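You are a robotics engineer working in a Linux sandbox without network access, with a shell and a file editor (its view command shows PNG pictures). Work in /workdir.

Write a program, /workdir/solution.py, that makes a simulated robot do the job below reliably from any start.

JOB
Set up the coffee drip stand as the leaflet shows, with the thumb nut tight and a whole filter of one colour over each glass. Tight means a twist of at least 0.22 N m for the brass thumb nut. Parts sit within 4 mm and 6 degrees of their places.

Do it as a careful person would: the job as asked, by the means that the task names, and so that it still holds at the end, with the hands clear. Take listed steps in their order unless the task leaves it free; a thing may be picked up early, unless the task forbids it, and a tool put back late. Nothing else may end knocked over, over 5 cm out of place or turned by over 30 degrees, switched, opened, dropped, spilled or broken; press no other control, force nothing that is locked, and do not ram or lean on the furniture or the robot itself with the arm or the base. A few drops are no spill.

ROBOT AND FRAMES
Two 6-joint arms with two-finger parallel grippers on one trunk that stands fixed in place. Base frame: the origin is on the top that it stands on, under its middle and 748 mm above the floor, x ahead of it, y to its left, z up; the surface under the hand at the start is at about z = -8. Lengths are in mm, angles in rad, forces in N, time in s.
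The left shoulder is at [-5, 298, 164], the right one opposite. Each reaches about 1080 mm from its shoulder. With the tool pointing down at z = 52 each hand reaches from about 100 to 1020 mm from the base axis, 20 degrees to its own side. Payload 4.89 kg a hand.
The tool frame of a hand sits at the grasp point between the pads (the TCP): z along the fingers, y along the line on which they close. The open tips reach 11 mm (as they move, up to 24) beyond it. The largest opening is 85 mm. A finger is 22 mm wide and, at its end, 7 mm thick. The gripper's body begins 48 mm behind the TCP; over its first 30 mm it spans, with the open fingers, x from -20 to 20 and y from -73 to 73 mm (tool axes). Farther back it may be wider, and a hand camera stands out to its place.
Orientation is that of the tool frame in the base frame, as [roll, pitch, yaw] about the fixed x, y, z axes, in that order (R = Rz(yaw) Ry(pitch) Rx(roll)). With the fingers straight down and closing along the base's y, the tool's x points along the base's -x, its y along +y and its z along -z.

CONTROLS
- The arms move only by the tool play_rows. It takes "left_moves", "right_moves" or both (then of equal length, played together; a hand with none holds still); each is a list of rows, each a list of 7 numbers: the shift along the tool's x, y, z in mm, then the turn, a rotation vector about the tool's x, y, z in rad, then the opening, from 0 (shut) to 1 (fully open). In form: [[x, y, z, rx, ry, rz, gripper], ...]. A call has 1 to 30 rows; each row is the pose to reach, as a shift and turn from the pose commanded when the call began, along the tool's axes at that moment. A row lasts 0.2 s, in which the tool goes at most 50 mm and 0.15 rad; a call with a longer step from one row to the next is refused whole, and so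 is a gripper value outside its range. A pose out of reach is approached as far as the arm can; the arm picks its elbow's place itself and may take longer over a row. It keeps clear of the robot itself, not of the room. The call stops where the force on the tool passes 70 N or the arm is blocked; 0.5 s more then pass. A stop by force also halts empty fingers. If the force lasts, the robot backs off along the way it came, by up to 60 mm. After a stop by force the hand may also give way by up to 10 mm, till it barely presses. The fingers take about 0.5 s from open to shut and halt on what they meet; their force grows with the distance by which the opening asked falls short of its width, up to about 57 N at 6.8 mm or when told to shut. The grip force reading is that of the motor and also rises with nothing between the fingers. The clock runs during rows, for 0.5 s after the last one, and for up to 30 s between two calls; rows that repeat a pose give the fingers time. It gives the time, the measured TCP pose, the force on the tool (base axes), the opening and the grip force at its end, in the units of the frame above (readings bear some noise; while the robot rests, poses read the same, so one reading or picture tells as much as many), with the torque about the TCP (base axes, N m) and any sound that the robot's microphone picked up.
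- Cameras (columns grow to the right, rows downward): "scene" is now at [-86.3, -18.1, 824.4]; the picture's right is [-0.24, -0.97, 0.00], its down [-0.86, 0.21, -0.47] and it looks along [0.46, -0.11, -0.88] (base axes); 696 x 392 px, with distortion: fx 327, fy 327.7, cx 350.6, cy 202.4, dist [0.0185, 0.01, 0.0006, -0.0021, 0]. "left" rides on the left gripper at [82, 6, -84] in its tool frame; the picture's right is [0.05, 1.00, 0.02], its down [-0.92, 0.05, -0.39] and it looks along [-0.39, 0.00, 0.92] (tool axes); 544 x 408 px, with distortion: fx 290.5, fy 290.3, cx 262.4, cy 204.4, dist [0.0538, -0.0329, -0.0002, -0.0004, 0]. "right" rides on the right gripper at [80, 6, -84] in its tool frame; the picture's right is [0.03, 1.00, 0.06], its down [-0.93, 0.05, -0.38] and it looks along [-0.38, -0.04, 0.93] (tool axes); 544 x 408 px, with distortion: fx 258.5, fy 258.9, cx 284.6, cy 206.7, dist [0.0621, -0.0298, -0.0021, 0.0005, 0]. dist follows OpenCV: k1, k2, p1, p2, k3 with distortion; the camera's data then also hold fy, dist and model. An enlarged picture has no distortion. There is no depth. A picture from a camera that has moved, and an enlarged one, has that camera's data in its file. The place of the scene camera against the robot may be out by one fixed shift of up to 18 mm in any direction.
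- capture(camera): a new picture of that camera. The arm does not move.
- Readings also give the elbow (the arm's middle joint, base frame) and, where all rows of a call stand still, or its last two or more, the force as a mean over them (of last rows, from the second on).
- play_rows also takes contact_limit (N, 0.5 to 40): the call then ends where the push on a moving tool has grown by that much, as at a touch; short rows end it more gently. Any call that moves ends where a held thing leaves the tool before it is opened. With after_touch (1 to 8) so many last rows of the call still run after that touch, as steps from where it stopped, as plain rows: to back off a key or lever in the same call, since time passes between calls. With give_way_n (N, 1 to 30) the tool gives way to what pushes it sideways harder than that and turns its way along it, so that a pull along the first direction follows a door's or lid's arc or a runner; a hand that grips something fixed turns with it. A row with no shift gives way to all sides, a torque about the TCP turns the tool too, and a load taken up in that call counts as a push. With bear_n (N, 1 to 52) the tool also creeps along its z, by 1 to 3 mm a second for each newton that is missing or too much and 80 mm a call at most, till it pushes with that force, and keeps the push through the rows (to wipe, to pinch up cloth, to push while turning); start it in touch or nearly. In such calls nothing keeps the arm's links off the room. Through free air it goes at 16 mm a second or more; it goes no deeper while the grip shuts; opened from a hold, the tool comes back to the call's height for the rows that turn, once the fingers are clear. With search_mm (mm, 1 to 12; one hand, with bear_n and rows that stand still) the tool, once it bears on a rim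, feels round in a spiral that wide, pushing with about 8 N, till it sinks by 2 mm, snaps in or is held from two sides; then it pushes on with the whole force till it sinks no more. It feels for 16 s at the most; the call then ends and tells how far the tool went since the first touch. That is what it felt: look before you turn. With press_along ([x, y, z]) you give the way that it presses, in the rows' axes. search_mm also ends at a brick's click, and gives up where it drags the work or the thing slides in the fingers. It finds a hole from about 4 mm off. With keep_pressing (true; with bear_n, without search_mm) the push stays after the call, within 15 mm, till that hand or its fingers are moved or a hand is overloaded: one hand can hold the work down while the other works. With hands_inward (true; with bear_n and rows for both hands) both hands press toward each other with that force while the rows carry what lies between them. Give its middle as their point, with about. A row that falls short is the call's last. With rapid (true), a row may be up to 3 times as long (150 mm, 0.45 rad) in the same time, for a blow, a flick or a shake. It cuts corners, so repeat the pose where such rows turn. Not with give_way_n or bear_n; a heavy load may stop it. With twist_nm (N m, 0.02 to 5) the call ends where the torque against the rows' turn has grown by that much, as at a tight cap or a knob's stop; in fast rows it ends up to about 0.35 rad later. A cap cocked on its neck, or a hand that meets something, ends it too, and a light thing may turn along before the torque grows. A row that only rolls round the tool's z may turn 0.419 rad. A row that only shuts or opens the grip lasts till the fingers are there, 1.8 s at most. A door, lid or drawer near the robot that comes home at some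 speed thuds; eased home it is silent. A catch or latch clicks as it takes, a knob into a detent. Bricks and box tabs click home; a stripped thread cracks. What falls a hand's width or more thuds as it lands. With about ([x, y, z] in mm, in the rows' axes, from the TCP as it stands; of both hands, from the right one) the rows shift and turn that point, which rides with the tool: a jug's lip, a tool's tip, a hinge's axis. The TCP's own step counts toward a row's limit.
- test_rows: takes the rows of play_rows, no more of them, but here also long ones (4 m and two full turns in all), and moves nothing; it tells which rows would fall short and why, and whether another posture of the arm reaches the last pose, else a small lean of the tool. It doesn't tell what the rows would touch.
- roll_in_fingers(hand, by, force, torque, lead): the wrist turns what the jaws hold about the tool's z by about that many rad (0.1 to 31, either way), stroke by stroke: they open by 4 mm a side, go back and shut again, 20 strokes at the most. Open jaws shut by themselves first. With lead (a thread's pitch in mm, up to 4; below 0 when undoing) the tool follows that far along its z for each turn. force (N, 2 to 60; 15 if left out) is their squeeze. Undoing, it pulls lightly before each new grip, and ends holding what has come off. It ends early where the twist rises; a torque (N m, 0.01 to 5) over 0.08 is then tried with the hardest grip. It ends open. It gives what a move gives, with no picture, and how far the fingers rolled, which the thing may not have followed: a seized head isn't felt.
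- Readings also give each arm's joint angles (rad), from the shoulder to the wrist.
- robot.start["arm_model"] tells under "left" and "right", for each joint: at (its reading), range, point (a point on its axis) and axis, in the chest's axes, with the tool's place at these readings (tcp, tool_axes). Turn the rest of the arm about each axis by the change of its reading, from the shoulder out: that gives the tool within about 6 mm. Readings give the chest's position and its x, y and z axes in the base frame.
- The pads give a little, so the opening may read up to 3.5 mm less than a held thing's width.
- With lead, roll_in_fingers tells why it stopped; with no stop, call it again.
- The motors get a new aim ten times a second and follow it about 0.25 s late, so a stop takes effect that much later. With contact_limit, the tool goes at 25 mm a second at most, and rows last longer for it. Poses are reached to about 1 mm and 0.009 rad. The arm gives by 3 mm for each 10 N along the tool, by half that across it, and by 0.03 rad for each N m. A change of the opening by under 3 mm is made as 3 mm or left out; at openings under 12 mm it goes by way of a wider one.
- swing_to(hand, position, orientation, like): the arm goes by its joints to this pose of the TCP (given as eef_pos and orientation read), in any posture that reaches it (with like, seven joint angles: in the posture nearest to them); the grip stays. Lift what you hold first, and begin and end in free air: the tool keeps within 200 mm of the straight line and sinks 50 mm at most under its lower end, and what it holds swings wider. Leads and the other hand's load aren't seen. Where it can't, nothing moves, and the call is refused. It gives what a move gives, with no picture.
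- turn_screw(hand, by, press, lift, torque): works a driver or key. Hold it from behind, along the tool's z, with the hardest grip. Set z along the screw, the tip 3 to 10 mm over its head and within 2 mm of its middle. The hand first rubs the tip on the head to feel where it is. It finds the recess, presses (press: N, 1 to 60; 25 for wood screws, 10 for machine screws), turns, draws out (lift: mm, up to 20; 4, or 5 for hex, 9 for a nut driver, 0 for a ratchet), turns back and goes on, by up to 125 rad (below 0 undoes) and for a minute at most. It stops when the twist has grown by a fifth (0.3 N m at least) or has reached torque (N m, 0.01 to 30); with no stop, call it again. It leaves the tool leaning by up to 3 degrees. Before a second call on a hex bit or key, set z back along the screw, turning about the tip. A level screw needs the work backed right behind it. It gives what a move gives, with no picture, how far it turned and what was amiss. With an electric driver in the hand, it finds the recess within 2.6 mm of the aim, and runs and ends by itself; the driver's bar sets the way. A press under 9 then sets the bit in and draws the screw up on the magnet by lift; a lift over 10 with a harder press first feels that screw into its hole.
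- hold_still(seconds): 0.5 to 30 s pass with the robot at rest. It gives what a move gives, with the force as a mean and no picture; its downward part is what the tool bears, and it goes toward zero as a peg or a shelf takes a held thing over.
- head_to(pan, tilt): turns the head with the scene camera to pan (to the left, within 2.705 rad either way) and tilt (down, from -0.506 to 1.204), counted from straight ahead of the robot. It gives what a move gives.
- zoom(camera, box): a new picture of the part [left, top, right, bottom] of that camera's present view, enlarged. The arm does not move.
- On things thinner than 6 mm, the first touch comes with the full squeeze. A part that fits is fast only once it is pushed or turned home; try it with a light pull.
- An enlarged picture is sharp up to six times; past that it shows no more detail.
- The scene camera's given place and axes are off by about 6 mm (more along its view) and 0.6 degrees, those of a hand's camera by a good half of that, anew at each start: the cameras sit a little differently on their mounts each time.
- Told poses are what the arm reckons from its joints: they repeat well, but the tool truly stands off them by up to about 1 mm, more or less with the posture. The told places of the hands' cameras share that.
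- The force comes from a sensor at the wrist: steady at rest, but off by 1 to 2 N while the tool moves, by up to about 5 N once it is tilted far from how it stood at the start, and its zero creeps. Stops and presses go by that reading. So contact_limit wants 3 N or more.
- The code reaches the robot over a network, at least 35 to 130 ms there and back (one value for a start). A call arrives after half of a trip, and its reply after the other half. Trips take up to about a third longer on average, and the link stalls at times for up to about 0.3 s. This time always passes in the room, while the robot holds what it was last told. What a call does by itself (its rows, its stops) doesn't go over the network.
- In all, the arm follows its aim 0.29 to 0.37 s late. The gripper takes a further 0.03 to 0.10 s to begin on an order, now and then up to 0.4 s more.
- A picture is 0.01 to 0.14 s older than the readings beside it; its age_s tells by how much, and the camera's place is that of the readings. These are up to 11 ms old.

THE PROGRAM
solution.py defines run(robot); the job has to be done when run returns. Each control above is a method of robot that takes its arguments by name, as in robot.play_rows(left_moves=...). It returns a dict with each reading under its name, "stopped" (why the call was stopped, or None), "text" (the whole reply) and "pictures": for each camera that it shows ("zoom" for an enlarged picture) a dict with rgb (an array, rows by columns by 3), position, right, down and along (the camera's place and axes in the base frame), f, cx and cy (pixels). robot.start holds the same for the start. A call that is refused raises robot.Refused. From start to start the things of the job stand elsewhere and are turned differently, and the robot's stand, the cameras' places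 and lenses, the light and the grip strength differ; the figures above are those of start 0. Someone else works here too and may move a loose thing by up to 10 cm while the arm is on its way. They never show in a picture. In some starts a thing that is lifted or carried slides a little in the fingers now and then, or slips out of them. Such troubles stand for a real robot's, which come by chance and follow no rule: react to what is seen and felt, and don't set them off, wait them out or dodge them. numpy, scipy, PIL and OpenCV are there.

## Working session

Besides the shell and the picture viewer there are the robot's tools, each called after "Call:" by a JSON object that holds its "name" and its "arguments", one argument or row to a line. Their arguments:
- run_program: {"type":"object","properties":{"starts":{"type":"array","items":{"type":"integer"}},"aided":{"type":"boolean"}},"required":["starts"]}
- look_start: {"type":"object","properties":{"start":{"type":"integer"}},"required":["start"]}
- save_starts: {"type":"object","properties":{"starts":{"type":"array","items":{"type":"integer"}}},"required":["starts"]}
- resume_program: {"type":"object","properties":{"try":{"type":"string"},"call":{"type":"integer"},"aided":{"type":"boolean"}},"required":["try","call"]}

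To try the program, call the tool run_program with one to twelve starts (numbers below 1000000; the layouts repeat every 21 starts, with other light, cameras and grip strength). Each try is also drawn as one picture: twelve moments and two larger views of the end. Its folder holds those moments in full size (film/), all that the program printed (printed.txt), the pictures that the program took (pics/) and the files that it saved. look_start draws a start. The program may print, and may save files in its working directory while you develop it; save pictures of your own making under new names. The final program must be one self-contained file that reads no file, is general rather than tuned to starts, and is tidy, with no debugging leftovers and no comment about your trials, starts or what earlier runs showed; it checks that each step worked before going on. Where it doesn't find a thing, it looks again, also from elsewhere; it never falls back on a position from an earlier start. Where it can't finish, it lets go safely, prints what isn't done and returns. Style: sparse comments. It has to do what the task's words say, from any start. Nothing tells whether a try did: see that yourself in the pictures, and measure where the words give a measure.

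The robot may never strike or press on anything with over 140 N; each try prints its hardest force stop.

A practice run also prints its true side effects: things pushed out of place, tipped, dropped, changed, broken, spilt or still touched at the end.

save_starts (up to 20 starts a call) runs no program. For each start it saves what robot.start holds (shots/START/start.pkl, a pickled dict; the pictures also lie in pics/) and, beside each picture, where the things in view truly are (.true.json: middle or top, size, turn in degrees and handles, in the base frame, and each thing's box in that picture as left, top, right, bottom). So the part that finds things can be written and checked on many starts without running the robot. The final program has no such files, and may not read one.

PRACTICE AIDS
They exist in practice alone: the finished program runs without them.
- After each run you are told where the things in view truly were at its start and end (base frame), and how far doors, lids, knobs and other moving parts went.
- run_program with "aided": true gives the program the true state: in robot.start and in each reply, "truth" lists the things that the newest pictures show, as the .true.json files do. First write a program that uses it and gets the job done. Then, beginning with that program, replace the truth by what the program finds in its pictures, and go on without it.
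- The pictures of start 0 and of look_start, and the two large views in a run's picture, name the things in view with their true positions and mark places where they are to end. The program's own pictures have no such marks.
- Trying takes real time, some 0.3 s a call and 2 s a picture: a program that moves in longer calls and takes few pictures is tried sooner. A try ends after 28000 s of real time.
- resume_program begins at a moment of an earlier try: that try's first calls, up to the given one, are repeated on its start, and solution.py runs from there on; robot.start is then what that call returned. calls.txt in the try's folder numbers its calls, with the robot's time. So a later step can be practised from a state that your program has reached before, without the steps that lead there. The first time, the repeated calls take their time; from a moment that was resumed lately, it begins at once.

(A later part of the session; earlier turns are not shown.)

View /workdir/m.png

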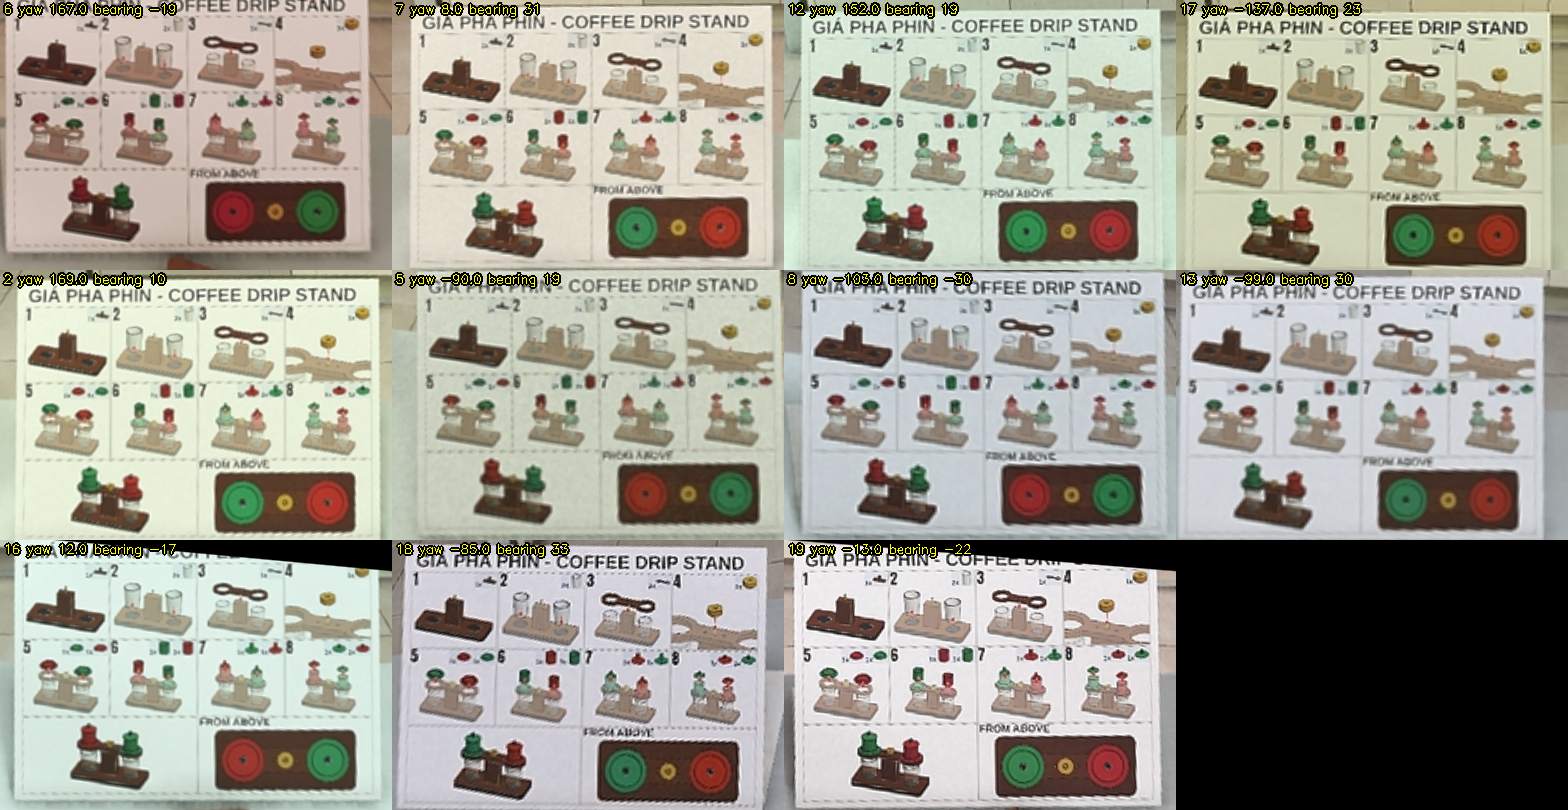

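```bash
cd /workdir; ls; ls dev runs | head -80; ls runs/013_start18 runs/013_start18/pics
```

```text
dev
m.png
m1.png
pics
runs
shots
solution.py
start0
tab.py
dev:
aided_job.py
cal
cal_all.py
data.py
ex1.py
ex2.py
ex3.py
ex4.py
ex5.py
fake.py
lib0.py
mont.py
old
p1_shapes.py
p2_vision.py
p3_arm.py
rec.py
rz.py
shapes_fit.py
t.py
t_search.py
vlib.py

runs:
002_start1
004_start0
005_start0
006_start0
007_start0
008_start0
009_start0
010_start0
011_start12
011_start17
011_start6
011_start7
012_start13
012_start15
012_start16
012_start18
012_start19
012_start2
012_start5
012_start8
013_start18
runs/013_start18:
pics

runs/013_start18/pics:
000_left.json
000_left.png
000_right.json
000_right.png
000_scene.json
000_scene.png
```

```bash
cd /workdir/dev; cat p1_shapes.py
```

```text
"""Sets up the coffee drip stand: glasses, bridge, thumb nut, then the filters part by part."""

from collections import namedtuple
from functools import cached_property, lru_cache

import cv2
import numpy as np
from scipy.spatial.transform import Rotation


class Trouble(Exception):
    """A step did not work."""


# ---------------------------------------------------------------- geometry

DOWN = np.diag([-1.0, 1.0, -1.0, 1.0])
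UP = np.array([0.0, 0.0, 1.0])
inverse = np.linalg.inv


def frame(turn=(0, 0, 0), place=(0, 0, 0)):
    pose = np.eye(4)
    pose[:3, :3] = cv2.Rodrigues(np.array(turn, float))[0]
    pose[:3, 3] = place
    return pose


def shift(x, y, z):
    return frame(place=(x, y, z))


def spin(angle):
    return frame((0, 0, angle))


def pitch(angle):
    return frame((0, angle, 0))


def apply(pose, points):
    return np.asarray(points) @ pose[:3, :3].T + pose[:3, 3]


def turn_of(pose):
    return Rotation.from_matrix(pose[..., :3, :3]).as_rotvec()


def heading_of(pose):
    return np.arctan2(pose[1, 0], pose[0, 0])


def tilt_of(pose):
    return np.arccos(np.clip(pose[2, 2], -1, 1))


def norm(vectors):
    return np.linalg.norm(vectors, axis=-1)


def unit(vectors):
    return vectors / np.maximum(norm(vectors), 1e-9)[..., None]


def dot(a, b):
    return np.sum(a * b, axis=-1)


def wrap(angle):
    return (angle + np.pi) % (2 * np.pi) - np.pi


def circle(count):
    return np.arange(count) * 2 * np.pi / count


def swing(start, end):
    """Rotation vector of the shortest turn from one direction to another."""
    axis = np.cross(start, end)
    return unit(axis) * np.arctan2(norm(axis), start @ end)


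# ---------------------------------------------------------------- shapes

VOID, BODY, DARK, BRASS = range(4)

# An upright prism: a rectangle of half sides hx, hy about (x, 0), grown by a radius r0..r1.
Slab = namedtuple("Slab", "z0 z1 r0 r1 stuff x hx hy", defaults=(BODY, 0, 0, 0))

# Measures of the kit at scale 1, from the middle of each thing's underside.
SPAN = 78
SHAPES = {
    "base": [Slab(0, 22, 13, 13, BODY, 0, 117, 42), Slab(22, 111.5, 2, 2, BODY, 0, 25.8, 13),
             Slab(111.5, 135.5, 3.8, 3.8, BRASS)]
    + [slab for side in (-1, 1) for slab in (Slab(17, 22, 25.6, 25.6, VOID, side * SPAN),
                                             Slab(16, 17, 25.6, 25.6, DARK, side * SPAN))],
    "bridge": [Slab(0, 12, 1, 1, BODY, 0, 46, 21), Slab(0, 12, 4.5, 4.5, VOID)]
    + [Slab(0, 12, r, r, stuff, side * x) for side in (-1, 1)
       for r, stuff, x in ((41.8, BODY, SPAN), (28, VOID, SPAN), (3.4, VOID, 20))],
    "glass": [Slab(0, 75, 24.1, 28.9), Slab(7.5, 75, 21.6, 26.2, VOID)],
    "nut": [Slab(0, 4.5, 8, 8), Slab(4.5, 16, 14.9, 14.9), Slab(0, 16, 4.2, 4.2, VOID)],
    "saucer": [Slab(0, 7, 25, 26.5), Slab(7, 8, 39, 39), Slab(8, 18, 29.5, 29.5),
               Slab(8, 14, 26.3, 26.3, VOID), Slab(14, 18, 26.3, 27.7, VOID)],
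    "chamber": [Slab(0, 49, 25.4, 25.5), Slab(49, 50, 26.7, 26.7), Slab(15, 50, 23.3, 23.3, VOID),
                Slab(3, 15, 23.3, 23.3, DARK)],
    "press": [Slab(0, 1.5, 20, 22.2), Slab(1.5, 2.7, 22.2, 22.2), Slab(2.7, 13, 3.5, 3.5), Slab(13, 27, 6.5, 6.5)],
    "lid": [Slab(0, 7, 21, 22.5), Slab(7, 8, 28.5, 28.5), Slab(8, 13.5, 28.5, 7),
            Slab(13.5, 26, 7, 7, DARK), Slab(26, 28, 7, 5, DARK)],
    "panel": [Slab(0, 0.6, 7, 7, DARK, 0, 74, 27.5), Slab(0.6, 1.2, 9.3, 9.3, DARK),
              Slab(0.6, 1.2, 24.3, 24.3, BODY, 48.7), Slab(0.6, 1.2, 24.3, 24.3, DARK, -48.7)],
    "leaflet": [Slab(z, z + 30, 1, 1, BODY, 97 + z / 4, 97 - z / 4, 210) for z in range(0, 270, 30)],
    "trunk": [Slab(-20, 210, 50, 50, BODY, -80, 80), Slab(210, 900, 50, 50, BODY, -160)],
    "link": [Slab(-65, 490, 88, 88)],
    "foot": [Slab(-20, 40, 80, 80), Slab(40, 235, 66, 66)],
}

# Where the leaflet carries its panel "from above"; the panel's x points to the disc of its colour.
PANEL_ON_LEAFLET = shift(22, -100, 44) @ pitch(-1.08)

# Width between the pads, height of the fingertips, and the most that the hand may lean at the seat.
Grip = namedtuple("Grip", "width height lean")
GRIPS = {
    "glass": Grip(57, 50, 0.95), "bridge": Grip(45, 2.5, 0.5), "nut": Grip(30, 6.5, 0.65),
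    "saucer": Grip(58.6, 9.8, 0.65), "chamber": Grip(51, 29, 0.65), "press": Grip(13, 19, 0.11),
    "lid": Grip(14, 15.5, 0.65),
}

# Height of a part's underside on the stand, and how far above that it can first touch.
Seat = namedtuple("Seat", "height depth")
SEATS = {
    "glass": Seat(17.5, 5), "bridge": Seat(112, 24), "nut": Seat(132.5, 4),
    "saucer": Seat(118, 6), "chamber": Seat(126, 10), "press": Seat(141.3, 35), "lid": Seat(170, 6),
}

# Tilts in degrees at which a toppled part comes to rest.
TOPPLED = {"glass": (86, 180), "bridge": (), "nut": (90,), "saucer": (180,), "chamber": (89, 180),
           "press": (123,), "lid": (140,)}


def slab_offsets(slab, points):
    """How far points lie outside a slab's wall, and outside its ends."""
    x, y, z = points[..., 0] - slab.x, points[..., 1], points[..., 2]
    if slab.hx:
        x, y = np.maximum(abs(x) - slab.hx, 0), np.maximum(abs(y) - slab.hy, 0)
    radius = slab.r0 if slab.r0 == slab.r1 else np.interp(z, (slab.z0, slab.z1), (slab.r0, slab.r1))
    return np.sqrt(x * x + y * y) - radius, np.maximum(slab.z0 - z, z - slab.z1)


def slab_outline(slab, z, radius, spacing):
    """Points round a slab at one height, with their outward directions."""
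    count = 4 * max(1, round(radius * np.pi / 2 / spacing))
    angles = circle(count) + np.pi / count
    outward = [np.c_[np.cos(angles), np.sin(angles)]]
    half = np.array([slab.hx, slab.hy])
    core = [np.sign(outward[0]) * half]
    for normal in np.array([(1, 0), (-1, 0), (0, 1), (0, -1)]):
        along = abs(normal[::-1]) * half
        steps = np.linspace(-1, 1, int(2 * along.sum() / spacing))
        core.append(normal * half + steps[:, None] * along)
        outward.append(np.tile(normal, (len(steps), 1)))
    core, outward = (np.pad(np.vstack(rows), ((0, 0), (0, 1))) for rows in (core, outward))
    return core + radius * outward + (slab.x, 0, z), outward


def stuff_at(kind, points):
    stuff = np.full(points.shape[:-1], VOID, np.uint8)
    heights = np.ascontiguousarray(points[..., 2])
    for slab in SHAPES[kind]:
        level = (heights >= slab.z0) & (heights <= slab.z1)
        level[level] = slab_offsets(slab, points[level])[0] < 0
        stuff[level] = slab.stuff
    return stuff


@lru_cache
def creases(kind):
    """Points on a shape's level edges, each with the way along the edge and the way into free air."""
    spacing = max(abs(slab.x) + slab.hx + slab.r1 for slab in SHAPES[kind]) ** 0.5 / 1.6
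    angles = circle(8)[:, None] + np.pi / 8
    rows = []
    for slab in SHAPES[kind]:
        for z, radius in ((slab.z0, slab.r0), (slab.z1, slab.r1)):
            points, outward = slab_outline(slab, z, radius, min(spacing, 1 + radius + slab.hx))
            probes = np.cos(angles) * outward[:, None] + np.sin(angles) * UP
            free = stuff_at(kind, points[:, None] + 0.5 * probes) == VOID
            airward = unit(np.sum(probes * free[..., None], axis=1))
            rows.append(np.stack([points, np.cross(UP, outward), airward], 1)[free.sum(1) % 4 > 0])
    return np.vstack(rows)


def flanks(kind, eye):
    """As creases, for the lines where a shape's walls turn away from an eye."""
    rows = [np.empty((0, 3, 3))]
    for slab in SHAPES[kind]:
        rise, growth = slab.z1 - slab.z0, slab.r1 - slab.r0
        shares = np.linspace(0, 1, int(rise / 5) + 2)[1:-1, None]
        for centre in {(slab.x + i * slab.hx, j * slab.hy, slab.z0) for i in (-1, 1) for j in (-1, 1)}:
            away = eye - centre
            ratio = (slab.r0 + growth * away[2] / rise) / max(norm(away[:2]), 1e-6)
            if slab.stuff == VOID or abs(ratio) >= 1:
                continue
            for angle in np.arctan2(away[1], away[0]) + np.arccos(ratio) * np.array([-1, 1]):
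                outward = np.array([np.cos(angle), np.sin(angle), 0])
                along = rise * UP + growth * outward
                points = centre + slab.r0 * outward + shares * along
                rows.append(np.stack(np.broadcast_arrays(points, unit(along), outward), 1))
    return np.vstack(rows)


class Thing:
    def __init__(self, kind, colour=None, pose=None, scale=1.0):
        self.kind, self.colour, self.pose, self.scale = kind, colour, pose, scale

    def __str__(self):
        return f"{self.colour} {self.kind}"

    def at(self, pose):
        return Thing(self.kind, self.colour, pose, self.scale)

    @property
    def height(self):
        return self.scale * max(slab.z1 for slab in SHAPES[self.kind])

    @property
    def radius(self):
        return self.scale * max(abs(s.x) + s.hx + max(s.r0, s.r1) for s in SHAPES[self.kind])

    @property
    def middle(self):
        return apply(self.pose, (0, 0, self.height / 2))

    def hull(self, pose=None):
        return apply(self.pose if pose is None else pose, self.scale * creases(self.kind)[:, 0])

    def resting(self, tilt):
        """Its poses on a floor at z = 0 with a tilt in degrees, for all headings that look different."""
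        headings = circle(16) if tilt % 180 else circle(32)[:16] if SHAPES[self.kind][0].hx else [0]
        pose = pitch(np.radians(tilt)) @ shift(0, 0, -self.height / 2)
        return [shift(0, 0, -self.hull(pose)[:, 2].min()) @ spin(heading) @ pose for heading in headings]

    def local(self, points):
        return apply(inverse(self.pose), points) / self.scale

    def distance(self, points):
        local = self.local(points)
        nearest = np.inf
        for slab in SHAPES[self.kind]:
            if slab.stuff != VOID:
                wall, end = slab_offsets(slab, local)
                outside = np.hypot(np.maximum(wall, 0), np.maximum(end, 0))
                nearest = np.minimum(nearest, outside + np.minimum(np.maximum(wall, end), 0))
        return nearest * self.scale

    def stuff_before(self, eye, points):
        """What the lines of sight from an eye meet first on their way to the points."""
        eye = self.local(eye)
        rays = self.local(points) - eye + 1e-9
        box = np.array([[-self.radius, -self.radius, 0], [self.radius, self.radius, self.height]])
        crossings = (box[:, None] / self.scale - eye) / rays
        enter, leave = crossings.min(0).max(1), np.minimum(crossings.max(0).min(1), 1)
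        through = enter < leave
        shares = np.linspace(enter[through] + 1e-5, leave[through] - 1e-5, 48, dtype=np.float32).T
        passed = stuff_at(self.kind, np.float32(eye) + shares[..., None] * np.float32(rays[through, None]))
        stuff = np.full(len(rays), VOID)
        stuff[through] = passed[np.arange(len(passed)), np.argmax(passed != VOID, axis=1)]
        return stuff

    def edges(self, eye):
        """Points on the edges that face an eye, and their directions, in the shape's own frame."""
        rows = np.vstack([creases(self.kind), flanks(self.kind, self.local(eye))])
        beside = apply(self.pose, self.scale * (rows[:, 0] + 0.3 * rows[:, 2]))
        rows = rows[self.stuff_before(eye, beside) == VOID]
        return rows[:, 0], rows[:, 1]
```

```bash
cd /workdir/dev; cat p2_vision.py
```

```text
# ---------------------------------------------------------------- pictures

# Hue in degrees and saturation, each from and to.
COLOURS = {"red": (-25, 12, 0.48, 2), "wooden": (8, 31, 0.2, 0.72), "brass": (30, 64, 0.28, 2),
           "green": (115, 171, 0.3, 2), "clear": (-99, 999, -1, 0.45)}

# How far a fit may shift (mm) and turn (rad) a thing about x, y and z, and change its scale.
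SLIDING = (20, 20, 0.5, 1e-4, 1e-4, 0.2, 1e-5)
LOOSE = (20, 20, 5, 0.3, 0.3, 0.3, 1e-5)
UNMEASURED = (20, 20, 10, 1e-4, 1e-4, 0.2, 0.06)

TABLE_SPOTS = np.array([(x, y, 0) for x in range(100, 520, 20) for y in range(-460, 461, 20)])
SEARCH_SPOTS = np.array([(x, y, 0) for x in range(-60, 600, 100) for y in range(-750, 751, 100)])

Sighting = namedtuple("Sighting", "score thing")


def camera_frame(picture):
    pose = np.eye(4)
    axes = np.column_stack([picture["right"], picture["down"], picture["along"]])
    pose[:3, :3] = Rotation.from_matrix(axes).as_matrix()
    pose[:3, 3] = picture["position"]
    return pose


def patch_of(reach, step):
    marks = np.arange(-reach, reach + 1, step)
    return np.array([(x, y, 0) for x in marks for y in marks])


def sample(image, pixels):
    pixels = np.float32(pixels)
    return cv2.remap(image, pixels[..., 0], pixels[..., 1], cv2.INTER_LINEAR)


def doubled(directions):
    """Directions in the picture with their angle doubled, so that opposite ones are alike."""
    x, y = directions[..., 0], directions[..., 1]
    return np.stack([x * x - y * y, 2 * x * y], -1)


class Camera:
    def __init__(self, robot, name, carrier):
        self.robot, self.name = robot, name
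        picture = robot.start["pictures"][name]
        self.mount = inverse(carrier) @ camera_frame(picture)
        self.focal, self.centre = picture["f"], np.array([picture["cx"], picture["cy"]])
        self.size = np.array(picture["rgb"].shape[1::-1])
        self.correction = np.eye(4)
        self.table_colours = np.full((1, 3), 128.0)

    def view(self, carrier, points=None, box=None, balls=None):
        """An enlarged picture of the points, or of a box given in shares of the whole view."""
        if box is None:
            local = apply(inverse(carrier @ self.mount), points)
            pixels = self.centre + self.focal * local[:, :2] / np.maximum(local[:, 2:], 20)
            low = np.clip(pixels.min(0) - 12, 0, self.size - 80)
            high = np.clip(pixels.max(0) + 12, low + 80, self.size)
        else:
            low, high = np.reshape(box, (2, 2)) * self.size
        reply = self.robot.zoom(camera=self.name, box=[int(v) for v in (*low, *high)])
        return self.develop(reply["pictures"]["zoom"], balls)

    def develop(self, picture, balls):
        centre = np.array([picture["cx"], picture["cy"]]) - 0.5
        view = View(self, np.asarray(picture["rgb"]), camera_frame(picture), picture["f"], centre, balls)
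        columns, rows = view.project(TABLE_SPOTS[view.shows(TABLE_SPOTS)]).astype(int).T
        self.table_colours = np.vstack([self.table_colours, view.rgb[rows, columns]])
        return view

    def white(self):
        brightness = self.table_colours.min(1)
        return np.median(self.table_colours[brightness >= np.percentile(brightness, 65)], axis=0)


class View:
    def __init__(self, camera, rgb, told, focal, centre, balls):
        self.camera, self.rgb, self.told = camera, rgb, told
        self.focal, self.centre, self.balls = focal, centre, balls
        self.masks = {}

    @property
    def pose(self):
        return self.told @ self.camera.correction

    @property
    def eye(self):
        return self.pose[:3, 3]

    def project(self, points):
        local = (points - self.eye) @ self.pose[:3, :3]
        return self.centre + self.focal * local[..., :2] / np.maximum(local[..., 2:], 1)

    def rays(self, pixels):
        flat = (pixels - self.centre) / self.focal
        return flat @ self.pose[:3, :2].T + self.pose[:3, 2]

    def at_height(self, pixels, height):
        rays = self.rays(pixels)
        return self.eye + rays * (height - self.eye[2]) / rays[..., 2:]

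    def grain(self, points):
        """Millimetres to a pixel at the points."""
        return np.maximum((points - self.eye) @ self.pose[:3, 2], 1) / self.focal

    def shows(self, points, others=()):
        """Which points lie in the picture, hidden neither by the hand nor by other things."""
        pixels = self.project(points)
        shown = np.all((pixels > 2) & (pixels < np.array(self.rgb.shape[1::-1]) - 3), axis=1)
        if self.balls is not None:
            centres = self.balls[:, :3] - self.eye
            along = unit(points - self.eye) @ centres.T
            passing = dot(centres, centres) - along ** 2 < self.balls[:, 3] ** 2
            shown &= ~np.any(passing & (along > 40) & (along < norm(points - self.eye)[:, None]), axis=1)
        for other in others:
            shown[shown] = other.stuff_before(self.eye, points[shown] + 0.7 * UP) == VOID
        return shown

    @cached_property
    def halved(self):
        return View(self.camera, cv2.pyrDown(self.rgb), self.told, self.focal / 2, self.centre / 2, self.balls)

    def coarsened(self, point, grain):
        fine = self.grain(point) * 1.5 < grain and len(self.rgb) > 50
        return self.halved.coarsened(point, grain) if fine else self

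    @cached_property
    def contrast(self):
        """Each pixel's squared gradient, with its direction doubled."""
        levels = np.log(cv2.GaussianBlur(np.float32(self.rgb), (0, 0), 0.8) + 40)
        slopes = np.stack([cv2.Scharr(levels, -1, *order, scale=1 / 32) for order in ((1, 0), (0, 1))], -1)
        return doubled(slopes).sum(2)

    def mask(self, colour):
        """1 where the picture has the colour, -1 where it has another, 0 where shade or glare hides it."""
        if colour not in self.masks:
            balanced = np.float32(cv2.GaussianBlur(self.rgb, (0, 0), 0.8) / self.camera.white())
            hue, saturation, value = cv2.split(cv2.cvtColor(balanced, cv2.COLOR_RGB2HSV))
            hue = (hue + 60) % 360 - 60
            first, last, palest, deepest = COLOURS[colour]
            inside = np.min([(hue - first) / 5, (last - hue) / 5, (saturation - palest) / 0.1,
                             (deepest - saturation) / 0.1], axis=0)
            lit = np.clip((value - 0.06) / 0.16, 0, 1) * ((inside > 0) | (value < 1.2))
            self.masks[colour] = np.clip(2 * inside, -1, 1) * lit
        return self.masks[colour]

    def outline(self, thing, others):
        """The thing's edges that this view shows."""
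        points, along = thing.edges(self.eye)
        shown = self.shows(apply(thing.pose, thing.scale * points), others)
        return points[shown], along[shown]

    def trace(self, thing, outline, offset=0):
        """An outline's points in the room and in the picture, their normals there, and their weights."""
        points = apply(thing.pose, thing.scale * outline[0]) + offset
        pixels = self.project(points)
        along = self.project(points + outline[1] @ thing.pose[:3, :3].T) - pixels
        return points, pixels, unit(along)[:, ::-1] * (1, -1), np.minimum(norm(along) * self.grain(points), 1)

    def nearest_edges(self, pixels, normals, spread):
        """How far along each normal the likeliest edge lies, in pixels, and how distinct it is."""
        reach = int(2.5 * spread) + 2
        steps = np.arange(-reach, reach + 1)
        profiles = sample(self.contrast, pixels[:, None] + steps[:, None] * normals[:, None])
        profiles = np.sqrt(np.maximum(dot(profiles, doubled(normals)[:, None]), 0))
        before, peak, after = profiles[:, :-2], profiles[:, 1:-1], profiles[:, 2:]
        places = steps[1:-1] + 0.5 * (after - before) / np.maximum(2 * peak - before - after, 1e-6)
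        distinct = (peak >= np.maximum(before, after)) * peak ** 2 / (peak ** 2 + 0.04 ** 2)
        best = np.arange(len(pixels)), np.argmax(distinct * np.exp(-0.5 * (places / spread) ** 2), axis=1)
        return np.clip(places[best], -reach, reach), distinct[best]


def colour_probes(view, thing, pixels, normals, others):
    """Pixels beside an outline, weighted up where the thing's colour is due and down where it is not."""
    beside = max(2.5, 1.6 / view.grain(thing.middle))
    probes = np.vstack([pixels[::2] + beside * normals[::2], pixels[1::2] - beside * normals[1::2]])
    far = view.eye + 3000 * view.rays(probes)
    stuff = thing.stuff_before(view.eye, far)
    alike = [other for other in others if other.colour == thing.colour]
    due, dark = stuff == BODY, stuff == DARK
    outside = (stuff == VOID) & view.shows(far, alike) & (thing.colour != "clear")
    return probes, due / max(due.sum(), 1) - outside / max(outside.sum(), 10) - dark / max(2 * dark.sum(), 10)


def match(thing, view, reach, others=(), taken=()):
    """Slides a thing sideways, by up to the reach, to where its outline and colour suit the view best."""
    middle = thing.middle
    view = view.coarsened(middle, max(1.3, thing.radius / 30))
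    _, pixels, normals, weights = view.trace(thing, view.outline(thing, others))
    if len(pixels) < 15:
        return Sighting(0.0, thing)
    probes, shares = colour_probes(view, thing, pixels, normals, others)
    pixels, probes = np.rint(pixels).astype(int), np.rint(probes).astype(int)
    low, high = (extreme(np.vstack([pixels, probes]), axis=0) for extreme in (np.min, np.max))
    template = np.zeros((*(high - low + 1)[::-1], 3), np.float32)
    np.add.at(template[..., :2], tuple((pixels - low).T[::-1]), doubled(normals) * (weights / weights.sum())[:, None])
    np.add.at(template[..., 2], tuple((probes - low).T[::-1]), shares / 2)
    margin = int(reach / view.grain(middle))
    grid = np.dstack(np.meshgrid(*(np.arange(a - margin, b + margin + 1) for a, b in zip(low, high))))
    contrast = sample(view.contrast, grid)
    patch = np.dstack([contrast / (norm(contrast)[..., None] + 0.05 ** 2), sample(view.mask(thing.colour), grid)])
    scores = cv2.matchTemplate(patch, template, cv2.TM_CCORR)
    for other in taken:
        centre = view.project(other.middle) - view.project(middle) + margin
        cv2.circle(scores, [int(v) for v in centre], int(25 / view.grain(middle)), -1, cv2.FILLED)
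    _, score, _, place = cv2.minMaxLoc(scores)
    moved = view.at_height(view.project(middle) + place - margin, middle[2]) - middle
    return Sighting(score / 2, thing.at(shift(*moved) @ thing.pose))


def agreement(thing, view, others):
    """How well a view bears out a thing's outline and colour, from 0 to 1."""
    view = view.coarsened(thing.middle, 0.3)
    _, pixels, normals, weights = view.trace(thing, view.outline(thing, others))
    if len(pixels) < 15:
        return 0.0
    spread = max(1.0, 0.6 / view.grain(thing.middle))
    misses, distinct = view.nearest_edges(pixels, normals, spread)
    probes, shares = colour_probes(view, thing, pixels, normals, others)
    votes = sample(view.mask(thing.colour), probes[None])[0] * shares
    colour = min(1 + votes[votes < 0].sum(), 4 * votes[(shares > 0) & (votes > 0)].sum())
    edges = np.average(distinct * np.exp(-0.5 * (misses / spread) ** 2), weights=weights)
    agreement.last = edges, colour  # DEV
    return edges * np.clip(1.5 * colour - 0.2, 0, 1)


def fit(thing, views, freedom, others=(), reach=6, cameras=()):
    """Draws a thing's edges onto those in the views, and with that corrects the mounts of any cameras given.

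    Each view may also be out by a small offset of its own, which starts from a match within the reach.
    """
    start, middle = thing, thing.middle
    matches = {view: match(thing, view, reach, others) for view in views if view.shows(thing.hull()).mean() > 0.3}
    least = max([0.1] + [0.6 * found.score for found in matches.values()])
    views = [view for view, found in matches.items() if found.score > least]
    if not views:
        return Sighting(0.0, thing)
    corrections = [camera.correction for camera in cameras]
    doubts = np.r_[freedom, [0.5] * 3 * len(views), [4, 4, 7, 0.007, 0.007, 0.007] * len(cameras)]
    values = np.zeros(len(doubts))
    first_mount = 7 + 3 * len(views)
    offsets, mounts = values[7:first_mount].reshape(-1, 3), values[first_mount:].reshape(-1, 6)
    offsets[:] = [matches[view].thing.middle - middle for view in views]
    for stage, spread in enumerate(np.geomspace(max(2.0, thing.radius / 25), 0.4, 9)):
        if stage % 4 == 0:
            outlines = [view.outline(thing.at(shift(*offset) @ thing.pose), others)
                        for view, offset in zip(views, offsets)]
        stiffness, pull = np.diag(doubts ** -2.0), -values / doubts ** 2
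        for k, view in enumerate(views):
            view = view.coarsened(middle, spread / 2)
            points, pixels, normals, weights = view.trace(thing, outlines[k], offsets[k])
            if not len(points):
                continue
            grain = view.grain(middle)
            misses, distinct = view.nearest_edges(pixels, normals, max(1.0, spread / grain))
            weights *= distinct / (1 + (misses / max(0.7, 0.7 * spread / grain)) ** 2) / (spread + grain) ** 2
            across = unit(np.cross(view.rays(pixels + normals[:, ::-1] * (-1, 1)), points - view.eye))
            slopes = np.zeros((len(points), len(values)))
            slopes[:, :7] = np.c_[across, np.cross(points - thing.middle, across),
                                  dot(points - thing.pose[:3, 3], across)]
            slopes[:, 7 + 3 * k:10 + 3 * k] = across
            if view.camera in cameras:
                column = first_mount + 6 * cameras.index(view.camera)
                moves = np.stack([across, np.cross(points - view.eye, across)], 1)
                slopes[:, column:column + 6] = -(moves @ view.pose[:3, :3]).reshape(-1, 6)
            stiffness += slopes.T * weights @ slopes
            pull += slopes.T @ (weights * misses * view.grain(points))
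        values += np.linalg.solve(stiffness, pull)
        thing = start.at(frame(values[3:6], middle + values[:3]) @ shift(*-middle) @ start.pose)
        thing.scale *= 1 + values[6]
        for camera, correction, mount in zip(cameras, corrections, mounts):
            camera.correction = correction @ frame(mount[3:], mount[:3])
    scores = [agreement(thing.at(shift(*offset) @ thing.pose), view, others) / (1 + (norm(offset) / 5) ** 4)
              for view, offset in zip(views, offsets)]
    fit.last = views, offsets, scores  # DEV
    return Sighting(np.mean(scores) / (1 + (values[2] / 18) ** 4), thing)


def search(thing, views, spots, stances, freedom, others=(), reach=8):
    """The best sighting of a thing that rests, in one of the stances, within 55 mm of any of the spots."""
    screens = [other for other in others if other.kind in ("leaflet", "base")]
    matches = []
    for view in views:
        for spot in spots[view.shows(spots)]:
            around = view.project(spot + patch_of(55, 6) + thing.height / 2 * UP)
            if np.sum(sample(view.mask(thing.colour), around[None]) > 0.3) > thing.radius / 4:
                matches += [match(thing.at(shift(*spot) @ pose), view, 55, screens, others) for pose in stances]
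    tried = []
    for score, found in sorted(matches, key=lambda found: -found.score):
        if score > 0.25 and len(tried) < 5 and sum(norm(found.middle - t.middle) < 25 for t in tried) < 2:
            tried.append(found)
    sightings = [fit(found, [view for view in views if view.shows(found.hull()).mean() > 0.8], freedom, screens, reach)
                 for found in tried]
    sightings = [found for found in sightings
                 if all(other.distance(found.thing.hull()).min() > -8 for other in others)]
    search.last = len(matches), sightings  # DEV
    return max(sightings, key=lambda found: found.score, default=Sighting(0.0, thing))
```

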